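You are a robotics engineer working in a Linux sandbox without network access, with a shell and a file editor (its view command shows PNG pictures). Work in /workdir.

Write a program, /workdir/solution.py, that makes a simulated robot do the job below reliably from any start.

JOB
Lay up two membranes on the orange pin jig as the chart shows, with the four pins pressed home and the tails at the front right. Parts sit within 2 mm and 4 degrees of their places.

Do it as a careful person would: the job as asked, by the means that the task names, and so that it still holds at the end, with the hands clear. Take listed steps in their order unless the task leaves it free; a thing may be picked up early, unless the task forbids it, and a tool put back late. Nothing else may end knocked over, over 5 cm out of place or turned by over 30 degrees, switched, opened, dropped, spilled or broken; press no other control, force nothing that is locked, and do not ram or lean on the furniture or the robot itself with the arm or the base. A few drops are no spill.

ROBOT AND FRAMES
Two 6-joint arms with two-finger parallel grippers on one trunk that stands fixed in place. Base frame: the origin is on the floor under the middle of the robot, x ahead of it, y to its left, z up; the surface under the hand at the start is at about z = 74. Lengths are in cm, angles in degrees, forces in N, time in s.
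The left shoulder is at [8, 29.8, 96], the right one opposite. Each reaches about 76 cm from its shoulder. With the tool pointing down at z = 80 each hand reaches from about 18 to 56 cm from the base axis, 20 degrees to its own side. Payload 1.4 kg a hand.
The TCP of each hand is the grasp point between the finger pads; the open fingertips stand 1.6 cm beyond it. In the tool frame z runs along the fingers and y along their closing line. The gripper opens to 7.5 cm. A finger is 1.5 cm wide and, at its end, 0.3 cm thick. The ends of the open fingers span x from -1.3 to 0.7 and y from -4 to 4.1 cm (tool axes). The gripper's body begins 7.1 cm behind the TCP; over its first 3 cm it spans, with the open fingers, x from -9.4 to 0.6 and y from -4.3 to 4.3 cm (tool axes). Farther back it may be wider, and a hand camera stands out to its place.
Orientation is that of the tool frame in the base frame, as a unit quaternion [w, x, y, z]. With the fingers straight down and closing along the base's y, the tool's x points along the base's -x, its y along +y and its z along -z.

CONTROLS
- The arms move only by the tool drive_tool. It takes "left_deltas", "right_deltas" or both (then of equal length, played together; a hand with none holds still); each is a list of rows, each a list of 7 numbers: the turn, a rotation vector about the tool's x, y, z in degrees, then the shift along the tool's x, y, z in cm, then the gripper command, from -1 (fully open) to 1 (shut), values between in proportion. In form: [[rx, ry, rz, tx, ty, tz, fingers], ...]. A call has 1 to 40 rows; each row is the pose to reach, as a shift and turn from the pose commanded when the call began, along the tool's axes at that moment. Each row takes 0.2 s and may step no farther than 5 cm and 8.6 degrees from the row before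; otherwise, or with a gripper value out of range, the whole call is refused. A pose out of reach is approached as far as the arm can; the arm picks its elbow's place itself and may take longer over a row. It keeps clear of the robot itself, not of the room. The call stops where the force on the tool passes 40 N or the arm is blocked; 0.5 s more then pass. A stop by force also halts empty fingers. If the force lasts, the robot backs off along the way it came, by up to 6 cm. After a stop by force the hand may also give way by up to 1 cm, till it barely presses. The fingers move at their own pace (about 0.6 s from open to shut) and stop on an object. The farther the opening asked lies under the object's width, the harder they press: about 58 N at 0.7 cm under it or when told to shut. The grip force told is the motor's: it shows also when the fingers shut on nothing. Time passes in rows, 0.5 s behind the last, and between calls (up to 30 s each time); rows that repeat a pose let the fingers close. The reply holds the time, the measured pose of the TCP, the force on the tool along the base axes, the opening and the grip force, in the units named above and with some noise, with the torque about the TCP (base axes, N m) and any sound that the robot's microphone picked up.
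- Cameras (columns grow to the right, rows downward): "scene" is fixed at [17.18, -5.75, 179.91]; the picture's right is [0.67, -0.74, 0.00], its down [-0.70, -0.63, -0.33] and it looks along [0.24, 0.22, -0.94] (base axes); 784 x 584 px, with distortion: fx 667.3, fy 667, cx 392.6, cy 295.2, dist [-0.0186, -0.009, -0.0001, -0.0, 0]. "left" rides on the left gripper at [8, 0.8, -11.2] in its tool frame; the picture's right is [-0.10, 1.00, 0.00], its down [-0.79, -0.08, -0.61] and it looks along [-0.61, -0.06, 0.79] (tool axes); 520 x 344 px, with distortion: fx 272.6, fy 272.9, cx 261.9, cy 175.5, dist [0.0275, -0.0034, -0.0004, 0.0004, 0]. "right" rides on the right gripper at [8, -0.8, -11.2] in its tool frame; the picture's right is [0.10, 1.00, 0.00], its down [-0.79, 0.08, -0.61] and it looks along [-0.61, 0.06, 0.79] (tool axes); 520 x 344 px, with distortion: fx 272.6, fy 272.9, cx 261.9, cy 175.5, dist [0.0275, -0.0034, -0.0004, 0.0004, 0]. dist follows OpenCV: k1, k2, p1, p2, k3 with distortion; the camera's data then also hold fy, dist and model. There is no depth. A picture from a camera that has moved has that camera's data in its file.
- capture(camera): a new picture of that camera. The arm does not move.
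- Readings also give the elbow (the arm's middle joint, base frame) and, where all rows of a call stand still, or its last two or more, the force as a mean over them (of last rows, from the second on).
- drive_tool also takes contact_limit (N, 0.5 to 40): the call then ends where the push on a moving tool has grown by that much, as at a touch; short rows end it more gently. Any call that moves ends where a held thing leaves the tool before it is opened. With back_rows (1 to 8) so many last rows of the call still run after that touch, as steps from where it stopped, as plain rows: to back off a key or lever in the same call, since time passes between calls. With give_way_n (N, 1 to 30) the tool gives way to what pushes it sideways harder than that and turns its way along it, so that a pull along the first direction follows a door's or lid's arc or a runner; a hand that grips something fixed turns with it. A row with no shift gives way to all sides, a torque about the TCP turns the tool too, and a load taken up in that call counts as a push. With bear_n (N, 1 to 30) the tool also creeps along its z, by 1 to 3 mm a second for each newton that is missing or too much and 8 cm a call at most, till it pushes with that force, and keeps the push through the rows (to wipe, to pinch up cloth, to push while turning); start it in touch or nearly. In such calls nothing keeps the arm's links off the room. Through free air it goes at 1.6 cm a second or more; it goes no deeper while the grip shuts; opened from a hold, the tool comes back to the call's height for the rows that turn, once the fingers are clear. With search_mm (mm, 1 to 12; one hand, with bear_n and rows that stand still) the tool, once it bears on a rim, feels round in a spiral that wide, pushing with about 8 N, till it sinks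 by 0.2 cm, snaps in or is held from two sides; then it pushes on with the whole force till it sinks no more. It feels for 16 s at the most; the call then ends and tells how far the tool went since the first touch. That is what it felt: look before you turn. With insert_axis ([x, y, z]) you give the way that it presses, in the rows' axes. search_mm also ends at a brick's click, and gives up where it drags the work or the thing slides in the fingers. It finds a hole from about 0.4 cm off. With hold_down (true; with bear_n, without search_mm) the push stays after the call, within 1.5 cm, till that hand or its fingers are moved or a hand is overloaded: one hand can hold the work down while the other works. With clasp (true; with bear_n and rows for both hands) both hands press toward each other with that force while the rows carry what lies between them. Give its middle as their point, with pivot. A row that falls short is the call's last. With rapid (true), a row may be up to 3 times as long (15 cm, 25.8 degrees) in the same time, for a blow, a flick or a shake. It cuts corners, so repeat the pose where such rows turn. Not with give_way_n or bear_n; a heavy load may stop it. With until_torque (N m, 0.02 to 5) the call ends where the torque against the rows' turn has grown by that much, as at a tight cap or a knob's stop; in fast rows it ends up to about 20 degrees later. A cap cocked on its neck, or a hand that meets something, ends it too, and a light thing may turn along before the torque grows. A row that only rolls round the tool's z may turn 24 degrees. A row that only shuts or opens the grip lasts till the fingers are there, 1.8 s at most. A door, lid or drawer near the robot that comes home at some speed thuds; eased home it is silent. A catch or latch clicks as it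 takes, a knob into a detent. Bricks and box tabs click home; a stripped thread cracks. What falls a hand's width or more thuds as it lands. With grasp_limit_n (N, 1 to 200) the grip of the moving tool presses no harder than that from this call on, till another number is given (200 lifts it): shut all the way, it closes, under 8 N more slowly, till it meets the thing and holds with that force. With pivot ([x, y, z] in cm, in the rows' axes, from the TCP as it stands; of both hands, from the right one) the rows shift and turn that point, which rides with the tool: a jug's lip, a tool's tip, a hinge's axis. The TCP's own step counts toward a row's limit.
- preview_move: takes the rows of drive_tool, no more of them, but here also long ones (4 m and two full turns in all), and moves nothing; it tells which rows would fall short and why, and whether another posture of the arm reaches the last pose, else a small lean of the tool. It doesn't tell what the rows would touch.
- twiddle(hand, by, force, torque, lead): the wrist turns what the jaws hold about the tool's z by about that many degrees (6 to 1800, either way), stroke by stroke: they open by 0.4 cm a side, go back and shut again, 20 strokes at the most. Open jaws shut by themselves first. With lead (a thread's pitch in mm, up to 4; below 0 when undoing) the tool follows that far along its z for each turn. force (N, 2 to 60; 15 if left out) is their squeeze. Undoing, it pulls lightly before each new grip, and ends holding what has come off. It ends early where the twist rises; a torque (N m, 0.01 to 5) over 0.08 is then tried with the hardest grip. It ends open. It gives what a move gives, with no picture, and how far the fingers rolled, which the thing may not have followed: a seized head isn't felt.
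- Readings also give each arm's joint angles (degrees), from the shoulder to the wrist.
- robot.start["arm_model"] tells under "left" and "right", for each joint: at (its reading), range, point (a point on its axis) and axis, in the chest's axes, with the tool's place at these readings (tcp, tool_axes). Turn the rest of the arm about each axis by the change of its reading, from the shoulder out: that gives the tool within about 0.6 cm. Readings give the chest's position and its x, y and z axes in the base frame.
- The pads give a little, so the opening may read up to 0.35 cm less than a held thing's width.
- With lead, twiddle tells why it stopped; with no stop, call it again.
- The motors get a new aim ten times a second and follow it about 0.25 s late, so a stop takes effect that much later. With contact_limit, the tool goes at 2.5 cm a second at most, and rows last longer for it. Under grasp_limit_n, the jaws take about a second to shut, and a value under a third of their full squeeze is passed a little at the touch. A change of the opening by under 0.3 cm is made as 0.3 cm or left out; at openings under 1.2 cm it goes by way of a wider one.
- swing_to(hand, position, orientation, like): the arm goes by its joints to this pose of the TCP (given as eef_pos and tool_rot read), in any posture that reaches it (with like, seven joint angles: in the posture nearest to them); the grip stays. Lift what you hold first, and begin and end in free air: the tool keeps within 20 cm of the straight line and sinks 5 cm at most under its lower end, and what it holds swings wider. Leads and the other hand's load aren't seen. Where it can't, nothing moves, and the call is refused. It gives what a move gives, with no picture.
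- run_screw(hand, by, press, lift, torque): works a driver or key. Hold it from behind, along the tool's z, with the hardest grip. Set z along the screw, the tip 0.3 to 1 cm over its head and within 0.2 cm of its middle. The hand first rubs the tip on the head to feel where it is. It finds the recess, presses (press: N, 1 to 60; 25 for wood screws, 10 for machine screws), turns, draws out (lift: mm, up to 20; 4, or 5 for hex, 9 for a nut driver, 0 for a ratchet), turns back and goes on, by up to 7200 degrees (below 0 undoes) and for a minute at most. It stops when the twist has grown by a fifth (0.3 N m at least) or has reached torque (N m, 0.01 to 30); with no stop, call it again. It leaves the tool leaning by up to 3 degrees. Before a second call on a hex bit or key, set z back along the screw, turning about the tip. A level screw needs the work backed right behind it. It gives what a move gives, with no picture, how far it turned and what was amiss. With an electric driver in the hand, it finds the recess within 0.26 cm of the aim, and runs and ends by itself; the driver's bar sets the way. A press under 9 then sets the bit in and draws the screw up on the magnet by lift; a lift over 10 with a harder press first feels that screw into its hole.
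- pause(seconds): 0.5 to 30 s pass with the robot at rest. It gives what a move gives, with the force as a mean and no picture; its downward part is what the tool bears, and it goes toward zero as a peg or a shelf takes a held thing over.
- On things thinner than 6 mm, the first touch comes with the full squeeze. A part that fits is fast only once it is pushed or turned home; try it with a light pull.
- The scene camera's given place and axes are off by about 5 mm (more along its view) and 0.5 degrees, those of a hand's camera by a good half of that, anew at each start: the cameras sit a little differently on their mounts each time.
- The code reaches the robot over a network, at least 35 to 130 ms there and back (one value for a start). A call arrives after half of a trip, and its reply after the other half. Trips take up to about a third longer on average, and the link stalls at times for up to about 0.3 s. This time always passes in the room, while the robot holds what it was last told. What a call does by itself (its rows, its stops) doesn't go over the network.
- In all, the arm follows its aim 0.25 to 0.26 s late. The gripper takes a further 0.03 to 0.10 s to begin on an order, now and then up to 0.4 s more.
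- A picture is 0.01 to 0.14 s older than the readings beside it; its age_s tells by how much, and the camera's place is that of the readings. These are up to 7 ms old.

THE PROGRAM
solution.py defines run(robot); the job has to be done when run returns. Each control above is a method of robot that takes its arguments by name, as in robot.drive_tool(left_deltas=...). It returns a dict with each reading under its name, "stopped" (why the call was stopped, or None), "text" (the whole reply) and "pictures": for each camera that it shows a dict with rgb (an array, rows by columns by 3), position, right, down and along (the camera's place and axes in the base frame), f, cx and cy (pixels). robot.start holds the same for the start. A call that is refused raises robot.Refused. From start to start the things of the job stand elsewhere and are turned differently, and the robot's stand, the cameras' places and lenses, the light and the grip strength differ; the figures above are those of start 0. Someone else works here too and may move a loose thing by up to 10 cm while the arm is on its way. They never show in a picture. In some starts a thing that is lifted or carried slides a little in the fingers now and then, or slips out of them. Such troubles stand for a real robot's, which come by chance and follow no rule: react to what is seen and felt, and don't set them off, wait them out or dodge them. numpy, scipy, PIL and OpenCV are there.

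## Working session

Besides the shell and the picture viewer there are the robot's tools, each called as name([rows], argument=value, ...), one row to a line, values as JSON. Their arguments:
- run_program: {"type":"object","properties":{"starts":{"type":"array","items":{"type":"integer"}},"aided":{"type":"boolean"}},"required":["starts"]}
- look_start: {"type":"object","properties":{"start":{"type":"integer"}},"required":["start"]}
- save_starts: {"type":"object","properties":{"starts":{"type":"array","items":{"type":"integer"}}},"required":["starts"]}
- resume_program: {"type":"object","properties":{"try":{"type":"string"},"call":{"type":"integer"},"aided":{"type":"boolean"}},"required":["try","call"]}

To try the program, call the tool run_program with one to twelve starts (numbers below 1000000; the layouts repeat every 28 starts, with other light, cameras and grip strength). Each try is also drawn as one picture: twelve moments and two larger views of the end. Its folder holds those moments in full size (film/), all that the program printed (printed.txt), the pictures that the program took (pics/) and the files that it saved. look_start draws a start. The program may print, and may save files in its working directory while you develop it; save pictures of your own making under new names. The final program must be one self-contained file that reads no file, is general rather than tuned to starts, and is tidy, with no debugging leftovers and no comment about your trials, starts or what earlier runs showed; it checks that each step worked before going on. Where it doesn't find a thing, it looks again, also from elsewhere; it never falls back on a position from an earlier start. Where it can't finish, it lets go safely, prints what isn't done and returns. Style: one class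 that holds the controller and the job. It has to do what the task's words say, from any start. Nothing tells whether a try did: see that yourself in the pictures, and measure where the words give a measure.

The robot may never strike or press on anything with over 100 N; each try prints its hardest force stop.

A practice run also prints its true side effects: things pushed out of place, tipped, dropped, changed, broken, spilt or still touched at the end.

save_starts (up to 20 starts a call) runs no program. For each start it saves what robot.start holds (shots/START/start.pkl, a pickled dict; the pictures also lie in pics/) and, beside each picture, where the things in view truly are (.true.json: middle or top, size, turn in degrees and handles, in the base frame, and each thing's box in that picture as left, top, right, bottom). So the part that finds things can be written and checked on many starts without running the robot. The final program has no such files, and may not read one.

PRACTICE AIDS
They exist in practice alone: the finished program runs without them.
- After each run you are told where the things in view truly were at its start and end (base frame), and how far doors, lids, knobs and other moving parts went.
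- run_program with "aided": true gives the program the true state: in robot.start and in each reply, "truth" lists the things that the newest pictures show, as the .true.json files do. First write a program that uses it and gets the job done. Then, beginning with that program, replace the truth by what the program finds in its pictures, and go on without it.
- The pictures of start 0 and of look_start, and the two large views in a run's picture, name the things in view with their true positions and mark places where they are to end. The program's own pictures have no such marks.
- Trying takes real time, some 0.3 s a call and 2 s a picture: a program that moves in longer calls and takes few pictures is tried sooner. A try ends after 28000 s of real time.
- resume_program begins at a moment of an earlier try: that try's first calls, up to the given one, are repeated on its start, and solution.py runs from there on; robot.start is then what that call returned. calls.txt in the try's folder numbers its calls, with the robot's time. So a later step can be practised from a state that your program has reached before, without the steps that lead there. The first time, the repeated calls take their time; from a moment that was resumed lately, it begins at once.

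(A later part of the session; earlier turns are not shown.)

```bash
cd /workdir; awk '$1>=150 && $1<=330' runs/026_start2/out.txt | grep -v "laid?" | cut -c1-190 | head -150
```

```text
150 measure left jig fit 0.98 n 385 [0.98 1.   0.95 0.  ] tilt 0.0 d [-0.    0.    0.01] moved [-0.07  0.06  0.  ] -0.1 at [53.23  1.68 75.2 ] 100
152 measure left jig fit 0.98 n 384 [0.98 1.   0.94 0.  ] tilt 0.1 d [ 0.    0.   -0.01] moved [-0.08  0.06  0.  ] -0.1 at [53.18  1.59 75.2 ] 100
152 over bush [0. 0.] [ 0.05 -0.05  0.22]
154 measure left jig fit 0.97 n 374 [0.98 0.99 0.94 0.  ] tilt 0.1 d [0.   0.   0.05] moved [ 0.01 -0.    0.  ] 0.1 at [53.18  1.6  75.2 ] 100
154 pecked [-0.09 -0.09 -0.13] [-3.0, 1.7, 2.7]
156 measure left jig fit 0.98 n 373 [0.98 0.99 0.96 0.  ] tilt 0.1 d [ 0.  0. -0.] moved [0.   0.02 0.  ] 0.0 at [53.16  1.6  75.2 ] 100
156 pecked [-0.09 -0.1  -0.27] [0.9, -0.7, 4.4]
158 measure left jig fit 0.98 n 367 [0.98 1.   0.94 0.  ] tilt 0.1 d [0.   0.   0.05] moved [ 0.09 -0.05  0.  ] 0.1 at [53.2   1.69 75.2 ] 100
158 pressed True [-0.1  -0.1  -0.97]
164 measure left block fit 1.00 n 126 [1. 0. 1. 0.] tilt 0.8 d [ 0.    0.   -0.53] moved [ 0.76 -0.3   0.  ] -0.2 at [33.8   4.54 75.2 ] -86
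166 measure left block fit 0.99 n 118 [0.99 0.   1.   0.  ] tilt 0.9 d [0.   0.   0.03] moved [ 0.1  -0.26  0.  ] -0.1 at [33.55  4.42 75.2 ] -86
168 measure left block fit 1.00 n 120 [1. 0. 1. 0.] tilt 0.6 d [0.   0.   0.04] moved [ 0.08 -0.01  0.  ] 0.2 at [33.54  4.35 75.2 ] -86
168 approached 2 -0.11 0.06 [-0.17  0.29  0.33] False [-0.1, -0.9, 1.9]
174 measure left jig fit 0.71 n 206 [1.   0.63 0.8  0.  ] tilt 0.2 d [ 0.    0.   -0.01] moved [-0.95 -0.17  0.  ] -1.4 at [53.53  0.78 75.2 ] 98
177 haul [-11.88   0.91] 172
177 stroke jig left [10.7  -9.9   0.69] [-10.77   2.67] 2.8
181 measure left jig fit 0.98 n 43 [1.   1.   0.83 0.  ] tilt 2.0 d [0.   0.   0.22] moved [1.4  0.15 0.  ] 2.1 at [53.17  2.14 75.2 ] 101
183 measure left jig fit 1.00 n 92 [1. 1. 1. 0.] tilt 0.2 d [0.   0.   0.06] moved [0.   0.16 0.  ] -0.0 at [53.01  2.12 75.2 ] 101
185 measure left jig fit 1.00 n 79 [1. 1. 1. 0.] tilt 0.4 d [0.   0.   0.03] moved [-0.19  0.17  0.  ] -0.2 at [52.88  1.9  75.2 ] 100
187 measure left jig fit 0.99 n 81 [1.   0.96 1.   0.  ] tilt 0.1 d [ 0.    0.   -0.03] moved [-0.04  0.06  0.  ] -0.0 at [52.82  1.84 75.2 ] 100
189 measure left jig fit 1.00 n 85 [1. 1. 1. 0.] tilt 0.3 d [ 0.    0.   -0.02] moved [-0.02 -0.    0.  ] -0.1 at [52.83  1.82 75.2 ] 100
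189 approached 4 0.05 0.05 [-0.19  0.16  0.01] False [-6.6, 3.5, 1.5]
190   force [7.2, -1.2, 1.6]
192 measure left jig fit 0.96 n 146 [1.   0.91 1.   0.  ] tilt 0.2 d [ 0.   -0.   -0.04] moved [0.28 3.99 0.  ] 16.4 at [48.85  1.4  75.2 ] 117
192 pull [-3.98 -0.42  0.  ] 16.4
192 haul [-7.21  0.29] 153
192 stroke jig left [ 10.7  -10.29   0.85] [-11.07  -0.8 ] 1.7
195 measure left jig fit 0.99 n 90 [1.   1.   0.95 0.  ] tilt 0.3 d [0.   0.   0.15] moved [ 0.31 -0.01  0.  ] -0.6 at [48.72  1.68 75.2 ] 116
197 measure left jig fit 1.00 n 96 [1. 1. 1. 0.] tilt 0.5 d [0.   0.   0.09] moved [0.12 0.05 0.  ] -0.4 at [48.62  1.76 75.2 ] 116
199 measure left jig fit 0.99 n 92 [1.   0.97 1.   0.  ] tilt 0.0 d [ 0.    0.   -0.01] moved [-0.07  0.03  0.  ] 0.1 at [48.62  1.69 75.2 ] 116
199 approached 2 -0.08 0.05 [-0.09  0.19  0.12] False [-3.0, 1.5, 1.3]
200   force [6.7, 1.1, 2.4]
202 measure left jig fit 1.00 n 162 [1. 1. 1. 0.] tilt 0.1 d [ 0.    0.   -0.12] moved [-0.21  4.08  0.  ] 16.5 at [45.03 -0.26 75.2 ] 132
202 pull [-3.59 -1.95  0.  ] 16.5
202 haul [-3.39  1.96] 138
202 stroke jig left [ 10.7 -10.7   0.9] [-10.45  -3.75] 0.5
206 measure left jig fit 0.71 n 222 [0.79 0.57 1.   0.  ] tilt 0.7 d [0.   0.   0.01] moved [-0.04  0.14  0.  ] -1.1 at [44.96 -0.39 75.2 ] 131
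208 measure left jig fit 0.66 n 159 [0.68 0.51 1.   0.  ] tilt 0.2 d [0.   0.   0.03] moved [-0.02 -0.18  0.  ] 0.5 at [45.11 -0.29 75.2 ] 132
210 measure left jig fit 0.67 n 139 [0.66 0.51 1.   0.  ] tilt 0.1 d [-0.    0.   -0.01] moved [0.03 0.04 0.  ] -0.1 at [45.06 -0.29 75.2 ] 131
210 approached 2 0.03 0.08 [-0.02 -0.02  0.14] False [0.1, -1.0, 1.5]
211   force [6.5, -1.7, 1.8]
213 measure left jig fit 0.75 n 85 [0.8  0.33 1.   0.  ] tilt 0.4 d [ 0.    0.   -0.16] moved [-0.25  4.14  0.  ] 16.1 at [42.12 -3.22 75.2 ] 148
213 pull [-2.94 -2.93  0.  ] 16.1
213 haul [-0.48  4.92] 122
213 stroke jig right [-14.9    0.8    0.69] [-3.7   4.86] 3.6
217 measure right jig fit 0.88 n 290 [1.   0.8  0.99 0.  ] tilt 0.6 d [ 0.    0.   -0.28] moved [ 0.14 -1.98  0.  ] 0.9 at [43.06 -1.48 75.2 ] 148
219 measure right jig fit 0.96 n 253 [1.   0.93 1.   0.  ] tilt 0.1 d [ 0.    0.   -0.01] moved [ 0.21 -0.05  0.  ] 0.1 at [42.9  -1.33 75.2 ] 149
221 measure right jig fit 0.94 n 234 [0.96 0.91 0.98 0.  ] tilt 0.1 d [0.   0.   0.01] moved [-0.08  0.01  0.  ] -0.1 at [42.96 -1.37 75.2 ] 148
221 approached 2 -0.13 0.14 [ 0.06 -0.24 -0.22] False [7.1, 1.7, 1.9]
222   force [8.7, -0.7, 0.1]
224 measure right jig fit 0.93 n 241 [1.   0.89 0.98 0.  ] tilt 0.4 d [ 0.    0.   -0.08] moved [ 2.63 -0.07  0.  ] 3.2 at [40.76  0.06 75.2 ] 152
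224 pull [-2.2   1.43  0.  ] 3.2
224 haul [0.88 1.63] 118
224 stroke jig right [-10.7   11.5    0.69] [8.58 7.04] 2.7
227 measure right jig fit 0.73 n 338 [0.89 0.65 0.77 0.  ] tilt 0.6 d [ 0.    0.   -0.03] moved [-0.46  0.03  0.  ] 0.1 at [41.15 -0.18 75.2 ] 152
229 measure failed right jig (np.float64(0.5093333333333333), np.int64(191))
232 measure right jig fit 0.83 n 303 [1.   0.72 0.96 0.  ] tilt 1.8 d [ 0.    0.   -0.31] moved [0.02 1.29 0.  ] -0.4 at [40.52 -1.31 75.2 ] 151
232 haul [1.12 3.  ] 119
232 stroke jig left [-14.1   -6.5    0.69] [-5.21  6.21] 4.7
236 measure failed by tilt left jig 0.6376811594202898 12.14399908850454
238 measure left jig fit 0.77 n 292 [1.   0.66 0.94 0.  ] tilt 0.9 d [-0.   -0.   -0.17] moved [-0.46 -0.33  0.  ] 0.2 at [41.09 -1.24 75.2 ] 152
238 haul [0.56 2.93] 118
238 stroke jig left [-14.1   -6.5    0.69] [-7.01  8.6 ] 3.8
240 measure failed left jig None
242 measure left jig fit 0.76 n 281 [1.   0.65 0.94 0.  ] tilt 0.1 d [0. 0. 0.] moved [ 0.03 -0.09  0.  ] 0.1 at [41.11 -1.15 75.2 ] 152
242 haul [0.54 2.84] 118
242 stroke jig right [-10.7   11.5    0.69] [8.59 7.03] 3.7
245 measure right jig fit 0.71 n 325 [0.89 0.61 0.75 0.  ] tilt 1.8 d [0.   0.   0.36] moved [ 0.47 -0.94  0.  ] 0.1 at [41.14 -0.1  75.2 ] 152
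247 measure failed right jig (np.float64(0.5176151761517616), np.int64(191))
250 measure right jig fit 0.83 n 303 [1.   0.72 0.96 0.  ] tilt 1.9 d [ 0.   -0.   -0.39] moved [-0.03  1.36  0.  ] -0.3 at [40.52 -1.31 75.2 ] 151
250 haul [1.12 3.  ] 119
250 stroke jig right [ 0.  10.7  0.9] [4.59 4.03] 0.5
252 measure right jig fit 0.71 n 208 [0.98 0.49 0.68 0.  ] tilt 0.2 d [ 0.    0.   -0.26] moved [-0.51 -0.1   0.  ] -0.4 at [41.02 -1.47 75.2 ] 151
254 measure right jig fit 0.70 n 130 [0.9  0.59 0.56 0.  ] tilt 0.2 d [0.  0.  0.1] moved [ 0.11 -0.07  0.  ] 0.2 at [40.95 -1.36 75.2 ] 151
256 measure right jig fit 0.77 n 114 [0.9  0.69 0.63 0.  ] tilt 0.2 d [0.   0.   0.03] moved [ 0.09 -0.04  0.  ] -0.0 at [40.89 -1.27 75.2 ] 151
258 measure right jig fit 0.77 n 114 [0.89 0.7  0.63 0.  ] tilt 0.1 d [-0.   -0.    0.01] moved [ 0.08 -0.08  0.  ] 0.1 at [40.86 -1.17 75.2 ] 151
260 measure right jig fit 0.77 n 117 [0.9  0.71 0.64 0.  ] tilt 0.1 d [ 0.    0.   -0.02] moved [0.07 0.03 0.  ] 0.1 at [40.78 -1.16 75.2 ] 151
260 approached 4 -0.04 0.11 [ 0.12  0.25 -0.13] False [-2.2, -2.0, -0.7]
261   force [-9.5, -7.8, 6.1]
263 measure right jig fit 0.68 n 182 [1.   0.34 0.71 0.  ] tilt 0.1 d [ 0.    0.   -0.15] moved [-0.14 -2.76  0.  ] 4.4 at [42.23  1.2  75.2 ] 156
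263 pull [1.44 2.36 0.  ] 4.4
263 haul [-0.59  0.49] 114
263 stroke jig left [ 10.7 -10.7   0.9] [-8.07 -7.62] 1.7
268 measure left jig fit 0.73 n 270 [0.82 0.59 1.   0.  ] tilt 1.2 d [0.   0.   0.42] moved [0.7  0.46 0.  ] -0.6 at [41.4   1.07 75.2 ] 155
270 measure left jig fit 0.65 n 156 [0.67 0.5  1.   0.  ] tilt 0.1 d [ 0.  0. -0.] moved [0.12 0.27 0.  ] -0.3 at [41.18  0.88 75.2 ] 155
272 measure left jig fit 0.64 n 134 [0.63 0.48 1.   0.  ] tilt 0.0 d [0.   0.   0.02] moved [-0.01  0.06  0.  ] 0.1 at [41.16  0.82 75.2 ] 155
272 approached 2 0.00 0.19 [-0.26 -0.12 -0.17] False [0.4, -0.7, 2.1]
273   force [3.1, 2.7, 4.1]
275 measure left jig fit 0.66 n 74 [1.   0.03 0.77 0.  ] tilt 1.1 d [ 0.    0.   -0.18] moved [-0.37  3.97  0.  ] 16.4 at [39.82 -2.93 75.2 ] 171
275 pull [-1.34 -3.75  0.  ] 16.4
275 haul [1.82 4.62] 99
275 stroke jig right [-9.9  10.7   0.69] [5.71 9.52] 3.5
280 measure right jig fit 0.95 n 84 [1.   1.   0.89 0.  ] tilt 1.0 d [0.   0.   0.95] moved [-0.93 -1.63  0.  ] 0.6 at [40.99 -1.46 75.2 ] 172
282 measure right jig fit 0.75 n 80 [1.   0.47 0.89 0.  ] tilt 0.1 d [-0.    0.    0.02] moved [ 0.23 -0.27  0.  ] 0.4 at [40.8  -1.16 75.2 ] 172
284 measure right jig fit 0.72 n 83 [0.95 0.42 0.9  0.  ] tilt 0.0 d [-0.    0.    0.05] moved [0.14 0.03 0.  ] 0.1 at [40.66 -1.17 75.2 ] 172
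286 measure right jig fit 0.72 n 87 [0.95 0.44 0.9  0.  ] tilt 0.1 d [ 0.    0.   -0.01] moved [-0.04  0.03  0.  ] 0.1 at [40.7  -1.21 75.2 ] 173
286 approached 3 -0.04 0.05 [-0.07  0.14  0.04] False [0.7, -1.1, 1.3]
287   force [-10.5, -8.7, 5.4]
289 measure right jig fit 0.95 n 56 [1.   1.   0.87 0.  ] tilt 0.5 d [ 0.   -0.   -0.28] moved [-0.3  -3.92  0.  ] 16.6 at [41.5   2.64 75.2 ] -171
289 pull [0.81 3.85 0.  ] 16.6
289 haul [ 0.14 -0.95] 81
289 stroke jig right [ 10.7  -10.29   0.85] [ -2.55 -10.8 ] 1.6
293 measure failed right jig (np.float64(1.0), np.int64(24))
295 measure right jig fit 0.79 n 327 [1.   0.65 0.97 0.  ] tilt 0.7 d [ 0.    0.   -0.56] moved [0.68 1.16 0.  ] -0.2 at [41.02  1.39 75.2 ] -171
295 haul [0.63 0.3 ] 81
295 stroke jig right [-9.9  10.7   0.69] [1.75 7.91] 3.5
298 measure right jig fit 0.97 n 90 [1.   1.   0.93 0.  ] tilt 0.9 d [0.   0.   0.77] moved [-0.66 -1.22  0.  ] 0.4 at [41.48  2.7  75.2 ] -171
300 measure right jig fit 0.73 n 84 [1.   0.43 0.84 0.  ] tilt 0.2 d [0.   0.   0.02] moved [-0.02 -0.06 -0.  ] -0.1 at [41.49  2.76 75.2 ] -171
302 measure right jig fit 0.70 n 82 [0.95 0.41 0.87 0.  ] tilt 0.1 d [0.   0.   0.04] moved [-0.01  0.06  0.  ] -0.1 at [41.51  2.71 75.2 ] -171
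302 approached 2 0.06 0.17 [-0.11 -0.3   0.09] False [-2.7, -0.8, 2.9]
303   force [-7.0, -7.3, 4.8]
305 measure right jig fit 0.95 n 72 [1.   1.   0.86 0.  ] tilt 0.4 d [ 0.    0.   -0.28] moved [-0.1  -2.65  0.  ] 10.8 at [41.18  5.35 75.2 ] -160
305 pull [-0.33  2.64  0.  ] 10.8
305 haul [ 0.46 -3.65] 70
305 stroke jig left [ -0.  -10.7   0.9] [-0.03 -6.11] 1.7
309 measure left jig fit 0.72 n 267 [1.   0.59 1.   0.  ] tilt 1.1 d [-0.    0.    0.42] moved [1.23 0.59 0.  ] -0.6 at [40.23  4.37 75.2 ] -161
311 measure left jig fit 0.77 n 232 [1.   0.68 1.   0.  ] tilt 0.1 d [-0.   -0.   -0.08] moved [0.2  0.18 0.  ] -0.3 at [40.1   4.13 75.2 ] -161
313 measure left jig fit 0.81 n 197 [0.96 0.76 1.   0.  ] tilt 0.2 d [0. 0. 0.] moved [ 0.07  0.05 -0.  ] -0.0 at [40.05  4.06 75.2 ] -161
313 approached 2 -0.07 0.09 [-0.18  0.11 -0.16] False [0.2, 0.8, 3.3]
314   force [-3.0, 6.3, 5.1]
316 measure left jig fit 0.64 n 197 [1.   0.54 0.84 0.  ] tilt 0.3 d [ 0.    0.   -0.21] moved [-0.06  2.81  0.  ] 4.7 at [41.02  1.43 75.2 ] -156
316 pull [ 0.97 -2.63  0.  ] 4.7
316 haul [0.62 0.26] 66
316 stroke jig left [-10.7    9.9    0.69] [-0.26 11.1 ] 5.9
320 measure left jig fit 0.70 n 31 [0.91 0.09 0.   0.  ] tilt 0.3 d [0.   0.   0.15] moved [-0.11  0.52  0.  ] -0.1 at [41.33  1.   75.2 ] -156
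322 measure left jig fit 0.67 n 62 [1.  0.4 1.  0. ] tilt 2.2 d [-0.    0.   -0.35] moved [-0.82 -0.1   0.  ] 1.6 at [42.04  1.42 75.2 ] -155
324 measure left jig fit 0.76 n 79 [0.97 0.56 1.   0.  ] tilt 0.2 d [ 0.   -0.   -0.07] moved [-0.18 -0.14  0.  ] 0.5 at [42.15  1.62 75.2 ] -154
326 measure left jig fit 0.78 n 79 [0.97 0.59 1.   0.  ] tilt 0.1 d [ 0.    0.   -0.06] moved [ 0.02 -0.02  0.  ] 0.0 at [42.12  1.63 75.2 ] -154
328 measure left jig fit 0.78 n 80 [0.97 0.6  1.   0.  ] tilt 0.0 d [-0.    0.    0.01] moved [0.03 0.02 0.  ] -0.1 at [42.1  1.6 75.2] -154
328 approached 4 -0.05 0.19 [-0.57  0.08  0.08] False [-0.8, 0.4, -2.0]
329   force [8.9, -3.0, -3.2]
```

```bash
cd /workdir; awk '$1>=330 && $1<=520' runs/026_start2/out.txt | grep -v "laid?\|approached\|force\|load green" | cut -c1-170 | head -120
```

```text
331 measure left jig fit 0.61 n 105 [1.   0.29 1.   0.  ] tilt 0.9 d [0.   0.   0.32] moved [ 0.1  -3.46  0.  ] 14.1 at [40.52  4.68 75.2 ] -140
331 pull [-1.59  3.08  0.  ] 14.1
331 haul [ 1.12 -2.99] 50
331 stroke jig left [ -0.  -10.7   0.9] [ 1.53 -3.82] 0.3
335 measure left jig fit 0.96 n 281 [1.   1.   0.88 0.  ] tilt 1.4 d [ 0.    0.   -0.11] moved [0.73 0.15 0.  ] -2.0 at [40.05  4.1  75.2 ] -142
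337 measure left jig fit 0.98 n 198 [1.   1.   0.94 0.  ] tilt 0.1 d [ 0.  0. -0.] moved [0.11 0.04 0.  ] 0.1 at [39.99  4.   75.2 ] -142
339 measure left jig fit 0.99 n 165 [1.   1.   0.96 0.  ] tilt 0.1 d [ 0.    0.   -0.01] moved [0.13 0.05 0.  ] -0.1 at [39.91  3.88 75.2 ] -142
342 measure left jig fit 0.96 n 292 [1.   0.93 0.96 0.  ] tilt 0.2 d [-0.    0.   -0.07] moved [0.05 1.28 0.  ] 2.0 at [40.66  2.84 75.2 ] -140
342 pull [ 0.74 -1.04  0.  ] 2.0
342 haul [ 0.98 -1.15] 50
342 stroke jig left [-10.7    9.9    0.69] [-2.04  5.76] 2.3
345 measure failed left jig (np.float64(1.0), np.int64(29))
347 measure left jig fit 0.70 n 267 [1.   0.55 0.83 0.  ] tilt 0.7 d [0.   0.   0.03] moved [-0.79  0.03  0.  ] 0.8 at [41.28  3.32 75.2 ] -139
347 haul [ 0.36 -1.63] 49
347 stroke jig left [-10.7    9.9    0.69] [-2.12  5.73] 2.3
350 measure failed left jig (np.float64(1.0), np.int64(29))
352 measure left jig fit 0.69 n 257 [1.   0.54 0.83 0.  ] tilt 0.2 d [ 0.    0.   -0.03] moved [-0.05 -0.05  0.  ] 0.1 at [41.29  3.38 75.2 ] -139
352 haul [ 0.35 -1.69] 49
352 stroke jig left [ -0.  -10.7   0.9] [ 1.32 -2.84] 0.3
354 measure left jig fit 0.95 n 289 [1.   1.   0.87 0.  ] tilt 0.5 d [0.   0.   0.03] moved [ 0.69 -0.14  0.  ] -0.8 at [40.68  3.04 75.2 ] -140
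356 measure left jig fit 0.97 n 214 [1.   1.   0.91 0.  ] tilt 0.1 d [-0.    0.    0.04] moved [0.37 0.06 0.  ] -0.2 at [40.44  2.76 75.2 ] -140
358 measure left jig fit 0.99 n 164 [1.   1.   0.98 0.  ] tilt 0.1 d [ 0. -0.  0.] moved [0.06 0.01 0.  ] -0.1 at [40.4   2.71 75.2 ] -140
361 measure left jig fit 0.97 n 290 [1.   0.98 0.94 0.  ] tilt 0.1 d [ 0.   0.  -0.1] moved [-0.09  0.76  0.  ] 1.3 at [40.95  2.19 75.2 ] -139
361 pull [ 0.55 -0.52  0.  ] 1.3
361 haul [ 0.69 -0.5 ] 49
361 stroke jig right [14.9  6.5  0.9] [7.64 2.7 ] 1.1
365 measure right jig fit 0.97 n 171 [0.99 0.98 0.94 0.  ] tilt 0.7 d [ 0.    0.   -0.62] moved [-0.76  0.44  0.  ] 0.3 at [41.82  2.35 75.2 ] -139
367 measure right jig fit 0.93 n 117 [1.   0.83 0.93 0.  ] tilt 0.1 d [ 0.   -0.   -0.06] moved [-0.06 -0.09  0.  ] 0.0 at [41.8   2.45 75.2 ] -139
369 measure right jig fit 0.96 n 91 [1.   0.71 1.   0.  ] tilt 0.1 d [0.  0.  0.1] moved [ 0.   -0.22  0.  ] 0.3 at [41.65  2.62 75.2 ] -138
372 measure right jig fit 0.91 n 207 [1.   0.89 0.84 0.  ] tilt 0.2 d [ 0.    0.   -0.13] moved [-2.93  0.2   0.  ] 8.8 at [43.97  4.41 75.2 ] -130
372 pull [2.32 1.8  0.  ] 8.8
372 haul [-2.33 -2.72] 40
372 stroke jig left [-14.9   -0.41   0.85] [-5.28 -3.07] 2.4
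376 measure left jig fit 0.66 n 181 [1.   0.48 1.   0.  ] tilt 1.3 d [0.   0.   0.28] moved [ 0.23 -1.06  0.  ] 0.4 at [43.01  4.91 75.2 ] -129
378 measure left jig fit 0.68 n 185 [1.   0.49 0.98 0.  ] tilt 0.2 d [0.   0.   0.04] moved [ 0.   -0.02  0.  ] 0.0 at [42.99  4.93 75.2 ] -129
380 measure left jig fit 0.69 n 161 [0.95 0.51 1.   0.  ] tilt 0.1 d [ 0.    0.   -0.04] moved [ 0.05 -0.02  0.  ] 0.0 at [42.94  4.9  75.2 ] -129
383 measure left jig fit 0.83 n 134 [0.48 1.   0.8  0.  ] tilt 0.3 d [-0.    0.   -0.14] moved [ 3.34 -8.47  0.  ] 3.8 at [34.26  7.66 75.2 ] -125
383 pull [-8.68  2.76  0.  ] 3.8
383 haul [ 7.38 -5.97] 35
383 stroke jig left [ -0.  -10.7   0.9] [ 5.92 -9.39] 1.2
386 measure left jig fit 1.00 n 115 [1. 1. 1. 0.] tilt 1.1 d [ 0.   -0.   -0.02] moved [1.1  8.95 0.  ] -1.0 at [40.92  1.58 75.2 ] -126
386 haul [0.72 0.11] 36
386 stroke jig right [14.9  6.5  0.9] [6.85 4.32] 1.4
389 measure right jig fit 0.99 n 148 [1.   1.   0.95 0.  ] tilt 0.2 d [ 0.    0.   -0.04] moved [-1.31  0.53  0.  ] 0.5 at [42.13  2.33 75.2 ] -126
391 measure right jig fit 0.92 n 113 [0.96 0.82 0.95 0.  ] tilt 0.2 d [-0.    0.    0.17] moved [-0.14 -0.15  0.  ] -0.0 at [42.09  2.53 75.2 ] -126
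393 measure right jig fit 0.96 n 87 [0.96 0.8  1.   0.  ] tilt 0.2 d [0.   0.   0.09] moved [-0.07 -0.13  0.  ] 0.1 at [42.03  2.67 75.2 ] -126
395 measure right jig fit 0.96 n 77 [0.93 1.   1.   0.  ] tilt 0.2 d [-0.    0.   -0.03] moved [0.07 0.05 0.  ] -0.2 at [42.03  2.59 75.2 ] -126
398 measure right jig fit 0.91 n 214 [1.   0.88 0.85 0.  ] tilt 0.1 d [ 0.    0.   -0.19] moved [-3.45 -0.2   0.  ] 9.7 at [43.89  5.5  75.2 ] -116
398 pull [1.86 2.91 0.  ] 9.7
398 haul [-2.25 -3.81] 26
398 stroke jig left [-14.9  -0.    0.9] [-4.43 -4.2 ] 1.3
403 measure left jig fit 0.68 n 199 [1.   0.52 1.   0.  ] tilt 1.3 d [0.  0.  0.2] moved [ 0.33 -1.21  0.  ] -0.5 at [42.66  5.75 75.2 ] -117
405 measure left jig fit 0.66 n 181 [1.   0.49 0.92 0.  ] tilt 0.1 d [ 0.    0.   -0.05] moved [ 0.1  -0.04  0.  ] 0.0 at [42.58  5.67 75.2 ] -117
407 measure left jig fit 0.69 n 148 [1.   0.51 1.   0.  ] tilt 0.1 d [-0.    0.   -0.01] moved [ 0.21 -0.06  0.  ] -0.3 at [42.43  5.51 75.2 ] -117
409 measure left jig fit 0.70 n 148 [1.   0.53 1.   0.  ] tilt 0.1 d [ 0.    0.   -0.06] moved [0.04 0.07 0.  ] 0.1 at [42.48  5.45 75.2 ] -117
411 measure left jig fit 0.67 n 145 [1.   0.49 1.   0.  ] tilt 0.1 d [ 0.    0.   -0.01] moved [ 0.02 -0.01  0.  ] -0.1 at [42.46  5.44 75.2 ] -117
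414 measure left jig fit 0.84 n 143 [0.46 1.   0.83 0.  ] tilt 0.2 d [ 0.    0.   -0.05] moved [ 3.34 -8.48  0.  ] 3.2 at [33.39  6.32 75.2 ] -114
414 pull [-9.07  0.88  0.  ] 3.2
414 haul [ 8.25 -4.63] 24
414 stroke jig right [ -0.  -10.7   0.9] [ 7.68 -8.01] 1.1
419 measure right jig fit 0.99 n 145 [1.   1.   0.97 0.  ] tilt 2.4 d [ 0.    0.   -0.36] moved [1.98 9.48 0.  ] 0.1 at [41.26  0.69 75.2 ] -114
419 haul [0.38 1.01] 24
419 stroke jig right [14.9  6.5  0.9] [5.74 5.72] 1.6
422 measure right jig fit 0.63 n 79 [1.   0.31 0.77 0.  ] tilt 2.7 d [0.   0.   0.34] moved [-2.64  0.27  0.  ] -0.0 at [42.57  3.   75.2 ] -114
422 haul [-0.92 -1.31] 24
422 stroke jig left [-14.9  -0.    0.9] [-1.99 -2.42] 1.1
426 measure left jig fit 0.66 n 189 [1.   0.49 1.   0.  ] tilt 0.2 d [0.   0.   0.13] moved [ 0.4  -1.55  0.  ] -0.1 at [40.98  3.26 75.2 ] -114
428 measure left jig fit 0.67 n 176 [1.   0.49 0.92 0.  ] tilt 0.0 d [ 0.    0.   -0.03] moved [ 0.23 -0.02  0.  ] -0.1 at [40.87  3.05 75.2 ] -114
430 measure left jig fit 0.67 n 147 [1.   0.48 0.98 0.  ] tilt 0.1 d [0.   0.   0.08] moved [ 0.14 -0.07  0.  ] -0.2 at [40.74  2.95 75.2 ] -114
432 measure left jig fit 0.68 n 149 [1.   0.5  0.98 0.  ] tilt 0.2 d [ 0.    0.   -0.01] moved [0.05 0.03 0.  ] 0.0 at [40.76  2.9  75.2 ] -114
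435 measure left jig fit 0.86 n 134 [0.54 1.   0.87 0.  ] tilt 0.1 d [ 0.    0.   -0.16] moved [ 0.44 -8.23  0.  ] 0.7 at [33.07  5.87 75.2 ] -113
435 pull [-7.68  2.97  0.  ] 0.7
435 haul [ 8.57 -4.18] 23
435 stroke jig right [ -0.  -10.7   0.9] [ 7.73 -7.96] 1.0
440 measure right jig fit 0.99 n 139 [1.   1.   0.93 0.  ] tilt 2.8 d [ 0.    0.   -0.23] moved [2.14 9.47 0.  ] 0.0 at [40.91  0.14 75.2 ] -113
440 haul [0.73 1.56] 23
440 stroke jig right [15.31  6.5   0.85] [7.96 7.73] 1.7
443 measure right jig fit 0.95 n 221 [1.   0.98 0.85 0.  ] tilt 3.1 d [0.  0.  0.6] moved [-2.62  0.21  0.  ] 0.5 at [42.15  2.46 75.2 ] -113
443 haul [-0.5  -0.77] 23
443 stroke jig left [-14.9  -0.    0.9] [-1.21 -1.78] 1.1
447 measure left jig fit 0.64 n 188 [1.   0.47 1.   0.  ] tilt 0.4 d [0.   0.   0.12] moved [ 0.47 -1.5   0.  ] -0.8 at [40.58  2.61 75.2 ] -114
449 measure left jig fit 0.66 n 176 [1.   0.49 0.92 0.  ] tilt 0.2 d [0.   0.   0.01] moved [0.15 0.02 0.  ] -0.1 at [40.53  2.46 75.2 ] -114
451 measure left jig fit 0.69 n 150 [1.   0.51 1.   0.  ] tilt 0.1 d [ 0.    0.   -0.01] moved [ 0.03 -0.04  0.  ] -0.1 at [40.48  2.45 75.2 ] -114
454 measure left jig fit 0.84 n 124 [0.45 1.   0.88 0.  ] tilt 0.2 d [ 0.    0.   -0.16] moved [-0.12 -8.18  0.  ] 0.4 at [33.05  5.87 75.2 ] -113
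454 pull [-7.43  3.42  0.  ] 0.4
454 haul [ 8.6  -4.18] 23
454 stroke jig right [ -0.  -10.7   0.9] [ 7.74 -7.95] 1.0
458 measure right jig fit 0.99 n 131 [1.   1.   0.97 0.  ] tilt 3.1 d [ 0.    0.   -0.62] moved [2.17 9.41 0.  ] -0.1 at [40.82  0.13 75.2 ] -113
458 haul [0.82 1.56] 23
458 stroke jig right [15.31  6.5   0.85] [7.96 7.73] 1.7
461 measure right jig fit 0.96 n 230 [1.   0.98 0.89 0.  ] tilt 3.0 d [0.   0.   0.68] moved [-2.64  0.26  0.  ] 0.5 at [42.11  2.46 75.2 ] -113
461 haul [-0.47 -0.76] 23
461 stroke jig left [-14.9  -0.    0.9] [-1.21 -1.77] 1.1
464 measure left jig fit 0.67 n 193 [1.   0.51 1.   0.  ] tilt 0.2 d [0.   0.   0.15] moved [ 0.33 -1.4   0.  ] -0.5 at [40.7  2.7 75.2] -113
466 measure left jig fit 0.67 n 175 [1.   0.49 0.96 0.  ] tilt 0.2 d [0.   0.   0.05] moved [ 0.2  -0.08  0.  ] -0.3 at [40.55  2.55 75.2 ] -114
468 measure left jig fit 0.68 n 149 [1.   0.49 1.   0.  ] tilt 0.0 d [0. 0. 0.] moved [ 0.13 -0.01  0.  ] 0.0 at [40.49  2.44 75.2 ] -114
470 measure left jig fit 0.67 n 144 [1.   0.48 1.   0.  ] tilt 0.1 d [-0.    0.   -0.02] moved [ 0.06 -0.03  0.  ] -0.2 at [40.44  2.39 75.2 ] -114
473 measure left jig fit 0.84 n 127 [0.49 1.   0.85 0.  ] tilt 0.3 d [ 0.    0.   -0.16] moved [-0.16 -8.16  0.  ] 0.5 at [33.04  5.84 75.2 ] -113
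473 pull [-7.39  3.45  0.  ] 0.5
473 haul [ 8.6  -4.15] 23
473 stroke jig right [ -0.  -10.7   0.9] [ 7.74 -7.96] 1.0
478 measure right jig fit 0.98 n 130 [1.   1.   0.93 0.  ] tilt 3.0 d [-0.    0.   -0.69] moved [2.15 9.49 0.  ] -0.2 at [40.9  0.1 75.2] -114
478 haul [0.75 1.59] 24
478 stroke jig right [15.31  6.5   0.85] [7.99 7.71] 1.7
481 measure right jig fit 0.96 n 228 [1.   0.95 0.92 0.  ] tilt 3.1 d [ 0.   -0.    0.71] moved [-2.71  0.27  0.  ] 0.5 at [42.23  2.47 75.2 ] -113
481 haul [-0.59 -0.78] 23
481 stroke jig left [-14.9  -0.    0.9] [-1.22 -1.77] 1.1
484 measure left jig fit 0.66 n 192 [1.  0.5 1.  0. ] tilt 0.3 d [0.   0.   0.11] moved [ 0.51 -1.54  0.  ] -0.5 at [40.62  2.6  75.2 ] -114
486 measure left jig fit 0.65 n 180 [1.   0.49 0.92 0.  ] tilt 0.3 d [0.   0.   0.07] moved [ 0.14 -0.01  0.  ] -0.0 at [40.56  2.48 75.2 ] -114
488 measure left jig fit 0.68 n 148 [1.  0.5 1.  0. ] tilt 0.1 d [ 0.    0.   -0.05] moved [ 0.05 -0.04  0.  ] -0.1 at [40.49  2.45 75.2 ] -114
491 measure left jig fit 0.84 n 123 [0.47 1.   0.85 0.  ] tilt 0.2 d [ 0.    0.   -0.12] moved [-0.1  -8.22  0.  ] 0.3 at [33.01  5.85 75.2 ] -113
491 pull [-7.48  3.4   0.  ] 0.3
491 haul [20.19 -4.16] 23
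491 stroke jig left [  9.9  -10.7    0.69] [10.28 -4.45] 4.1
495 measure failed left jig (np.float64(0.3225806451612903), np.int64(20))
497 measure left jig fit 0.80 n 343 [1.   0.66 0.87 0.  ] tilt 1.3 d [ 0.    0.   -0.06] moved [0.55 9.63 0.  ] 0.6 at [41.63  1.52 75.2 ] -113
497 haul [11.56  0.18] 23
497 stroke jig right [ 10.7 -10.7   0.9] [10.32 -4.35] 1.3
500 measure right jig fit 0.73 n 286 [1.   0.59 0.88 0.  ] tilt 2.3 d [ 0.    0.   -0.44] moved [0.84 0.38 0.  ] -0.9 at [41.66  0.59 75.2 ] -114
502 measure right jig fit 0.59 n 172 [0.98 0.38 0.88 0.  ] tilt 0.2 d [0.   0.   0.02] moved [-0.12  0.02  0.  ] 0.0 at [41.72  0.7  75.2 ] -114
```

```bash
cd /workdir; grep -H "slipped" runs/*/out.txt | cut -c1-170; ls runs | wc -l; grep -H "leaves\|left the\|slid\|thud" runs/*/out.txt | cut -c1-230 | head -40
```

```text
runs/023_start1/out.txt:221 slipped white 3.96 [54.03 35.23 83.83]
runs/023_start3/out.txt:129 slipped pin 0.0 [28.39 15.54 83.49]
runs/023_start7/out.txt:212 slipped white 4.82 [53.18 40.01 78.33]
runs/023_start7/out.txt:280 slipped clear 2.39 [38.21 46.25 83.63]
runs/026_start2/out.txt:760 slipped green 2.65 [44.11  1.81 77.52]
53
runs/020_start12/out.txt:   # 182 drive_tool ['stopped in row 5 (left hand): the held thing left the tool; the commanded pose is now the measured one']
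runs/020_start6/out.txt:   # 204 drive_tool ['stopped in row 9 (left hand): the held thing left the tool; the commanded pose is now the measured one']
runs/023_start1/out.txt:   # 221 drive_tool ['stopped in row 1 (left hand): the held thing left the tool; the commanded pose is now the measured one']
runs/023_start7/out.txt:   # 212 drive_tool ['stopped in row 2 (left hand): the held thing left the tool; the commanded pose is now the measured one']
runs/023_start7/out.txt:   # 280 drive_tool ['stopped in row 1 (left hand): the held thing left the tool; the commanded pose is now the measured one']
runs/025_start2/out.txt:   # 172 drive_tool ['heard: thud, thud']
runs/026_start2/out.txt:   # 760 drive_tool ['stopped in row 2 (left hand): the held thing left the tool; the commanded pose is now the measured one']
```

```bash
cd /workdir; for a in "023_start1 221" "023_start7 212" "023_start7 280" "023_start3 129" "026_start2 760"; do set -- $a; echo "== $a"; awk -v n=$2 '($1>=n-6 && $1<=n+16) || ($1=="#" && $2>=n-6 && $2<=n+16)' runs/$1/out.txt | grep -v "laid?" | cut -c1-180 | head -14; done; tail -3 runs/023_start1/out.txt runs/023_start3/out.txt runs/023_start7/out.txt | cut -c1-200
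```

```text
== 023_start1 221
216 measure left white fit 1.00 n 174 [1. 1. 1. 0.] tilt 1.6 d [0. 0. 0.] moved [-0.02 -0.03 -0.04] -0.0
216 approached 3 0.04 0.17 [0.32 0.13 0.05] False [-3.9, -1.2, 0.6]
218 load white fit 1.00 [1. 1. 1. 0.] [-0.   -0.01 -0.01] [-0.14  0.02 -0.21]
   # 221 drive_tool ['stopped in row 1 (left hand): the held thing left the tool; the commanded pose is now the measured one']
221 slipped white 3.96 [54.03 35.23 83.83]
221 film plan white left 1 (-2.5, 180, -20, 0) True 7.3
223 measure left white fit 0.86 n 140 [0.55 1.   0.   0.  ] tilt 5.4 d [0. 0. 0.] moved [ 0.66  6.37 -0.74] 0.8
== 023_start7 212
207 measure left white fit 1.00 n 173 [1. 1. 1. 0.] tilt 1.0 d [0. 0. 0.] moved [-0.15  0.01 -0.06] 0.0
209 measure left white fit 1.00 n 173 [1. 1. 1. 0.] tilt 1.1 d [0. 0. 0.] moved [-0.03  0.02 -0.02] 0.1
209 approached 2 0.07 0.09 [-0.13  0.09  0.03] False [-0.1, -0.4, 1.2]
211 load white fit 1.00 [1. 1. 1. 0.] [0.1  0.03 0.04] [ 0.07 -0.03  0.66]
   # 212 drive_tool ['stopped in row 2 (left hand): the held thing left the tool; the commanded pose is now the measured one']
212 slipped white 4.82 [53.18 40.01 78.33]
212 film plan white left 1 (-2.5, 180, 0, 0) True 1.1
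215 measure left white fit 1.00 n 156 [1. 1. 1. 0.] tilt 1.1 d [0. 0. 0.] moved [-0.15 -0.31  0.78] -0.6
217 measure left white fit 1.00 n 167 [1. 1. 1. 0.] tilt 0.9 d [0. 0. 0.] moved [-0.02  0.11 -0.08] 0.0
219 measure left white fit 1.00 n 171 [1. 1. 1. 0.] tilt 1.1 d [0. 0. 0.] moved [ 0.07  0.02 -0.06] -0.1
221 measure left white fit 1.00 n 171 [1. 1. 1. 0.] tilt 1.2 d [0. 0. 0.] moved [0.16 0.13 0.01] -0.3
221 approached 3 -0.06 0.15 [ 0.03  0.33 -0.13] False [-7.9, -1.4, 0.4]
223 load white fit 1.00 [1. 1. 1. 0.] [-0.01  0.    0.06] [-0.32  0.12  0.31]
== 023_start7 280
274 measure left clear fit 0.99 n 171 [0.96 1.   1.   0.  ] tilt 2.3 d [0. 0. 0.] moved [ 0.02  0.1  -0.03] -0.1
274 approached 2 0.03 0.16 [ 0.21  0.11 -0.05] False [-1.7, -2.6, 1.2]
276 load clear fit 0.98 [0.9 1.  1.  0. ] [0.08 0.03 0.02] [ 0.42 -0.16  0.81]
   # 280 drive_tool ['stopped in row 1 (left hand): the held thing left the tool; the commanded pose is now the measured one']
280 slipped clear 2.39 [38.21 46.25 83.63]
280 film plan clear left 1 (-2.5, 180, 0, 0) True 1.1
282 measure left clear fit 1.00 n 196 [1. 1. 1. 0.] tilt 2.7 d [0. 0. 0.] moved [-3.4  -2.32  0.75] -6.8
282 film plan clear left 1 (-2.5, 180, 0, 0) True 1.1
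284 measure left clear fit 1.00 n 153 [1. 1. 1. 0.] tilt 2.6 d [0. 0. 0.] moved [ 0.11 -0.17 -0.08] -0.2
286 measure left clear fit 0.99 n 171 [0.96 1.   1.   0.  ] tilt 2.2 d [0. 0. 0.] moved [-0.14  0.13 -0.13] 0.1
288 measure left clear fit 1.00 n 172 [1. 1. 1. 0.] tilt 2.2 d [0. 0. 0.] moved [0.09 0.28 0.01] -0.3
290 measure left clear fit 1.00 n 173 [1. 1. 1. 0.] tilt 2.4 d [0. 0. 0.] moved [0.01 0.01 0.  ] 0.1
290 approached 3 -0.03 0.04 [-0.02  0.25  0.35] False [-2.6, -0.9, 2.1]
292 load clear fit 1.00 [1. 1. 1. 0.] [-0.06 -0.03  0.04] [ 0.14 -0.01 -0.27]
== 023_start3 129
123 measure left block fit 0.98 n 83 [1.   0.   0.78 0.  ] tilt 0.1 d [0.   0.   0.06] moved [0.1  0.01 0.  ] 0.2
125 measure left block fit 0.90 n 66 [1. 0. 0. 0.] tilt 0.7 d [0.   0.   0.16] moved [0.03 0.   0.  ] -0.0
125 approached 2 -0.01 0.13 [ 0.32  0.87 -0.  ] False [-3.6, 0.6, 1.8]
127 measure left block fit 1.00 n 70 [1. 0. 1. 0.] tilt 0.2 d [0.   0.   0.03] moved [-0.01  0.01  0.  ] -0.1
127 pin [0.13 0.   3.13] [-0.16 -0.01 -0.99] 0.65
129 slipped pin 0.0 [28.39 15.54 83.49]
129 over bush [0. 0.] None
== 026_start2 760
755 measure left green fit 0.92 n 183 [0.84 1.   0.5  0.  ] tilt 1.9 d [0. 0. 0.] moved [ 0.27 -0.14 -0.11] -0.2 at [44.13  2.   75.07] -108
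757 measure left green fit 0.91 n 183 [0.85 1.   0.44 0.  ] tilt 2.1 d [0. 0. 0.] moved [ 0.11 -0.08 -0.11] 0.0 at [44.01  1.92 74.95] -108
757 approached 3 0.60 0.43 [ 0.23  0.21 -0.21] True [7.1, 3.3, 17.8]
759 load green fit 0.94 [0.98 1.   0.48 0.  ] [-0.14 -0.01 -0.01] [0.58 0.24 0.08]
   # 760 drive_tool ['stopped in row 2 (left hand): the held thing left the tool; the commanded pose is now the measured one']
760 slipped green 2.65 [44.11  1.81 77.52]
763 measure failed left jig (np.float64(0.5124716553287982), np.int64(226))
765 measure failed left jig (np.float64(0.5274261603375527), np.int64(250))
767 measure failed left jig (np.float64(0.4976851851851852), np.int64(215))
769 survey jig None
769 survey block (np.float64(0.43), np.float64(1.0), array([21.5 , -0.36, 75.15]), 89.98640874713826)
771 survey jig (np.float64(0.66), np.float64(0.39), array([48.64, -0.33, 75.56]), -107.39468218895394)
771 survey block (np.float64(1.0), np.float64(0.51), array([49.58, -4.04, 76.4 ]), 59.77241302239956)
773 survey jig (np.float64(0.72), np.float64(0.49), array([48.24,  0.4 , 75.12]), -107.66887152852843)tail: option used in invalid context -- 3
```

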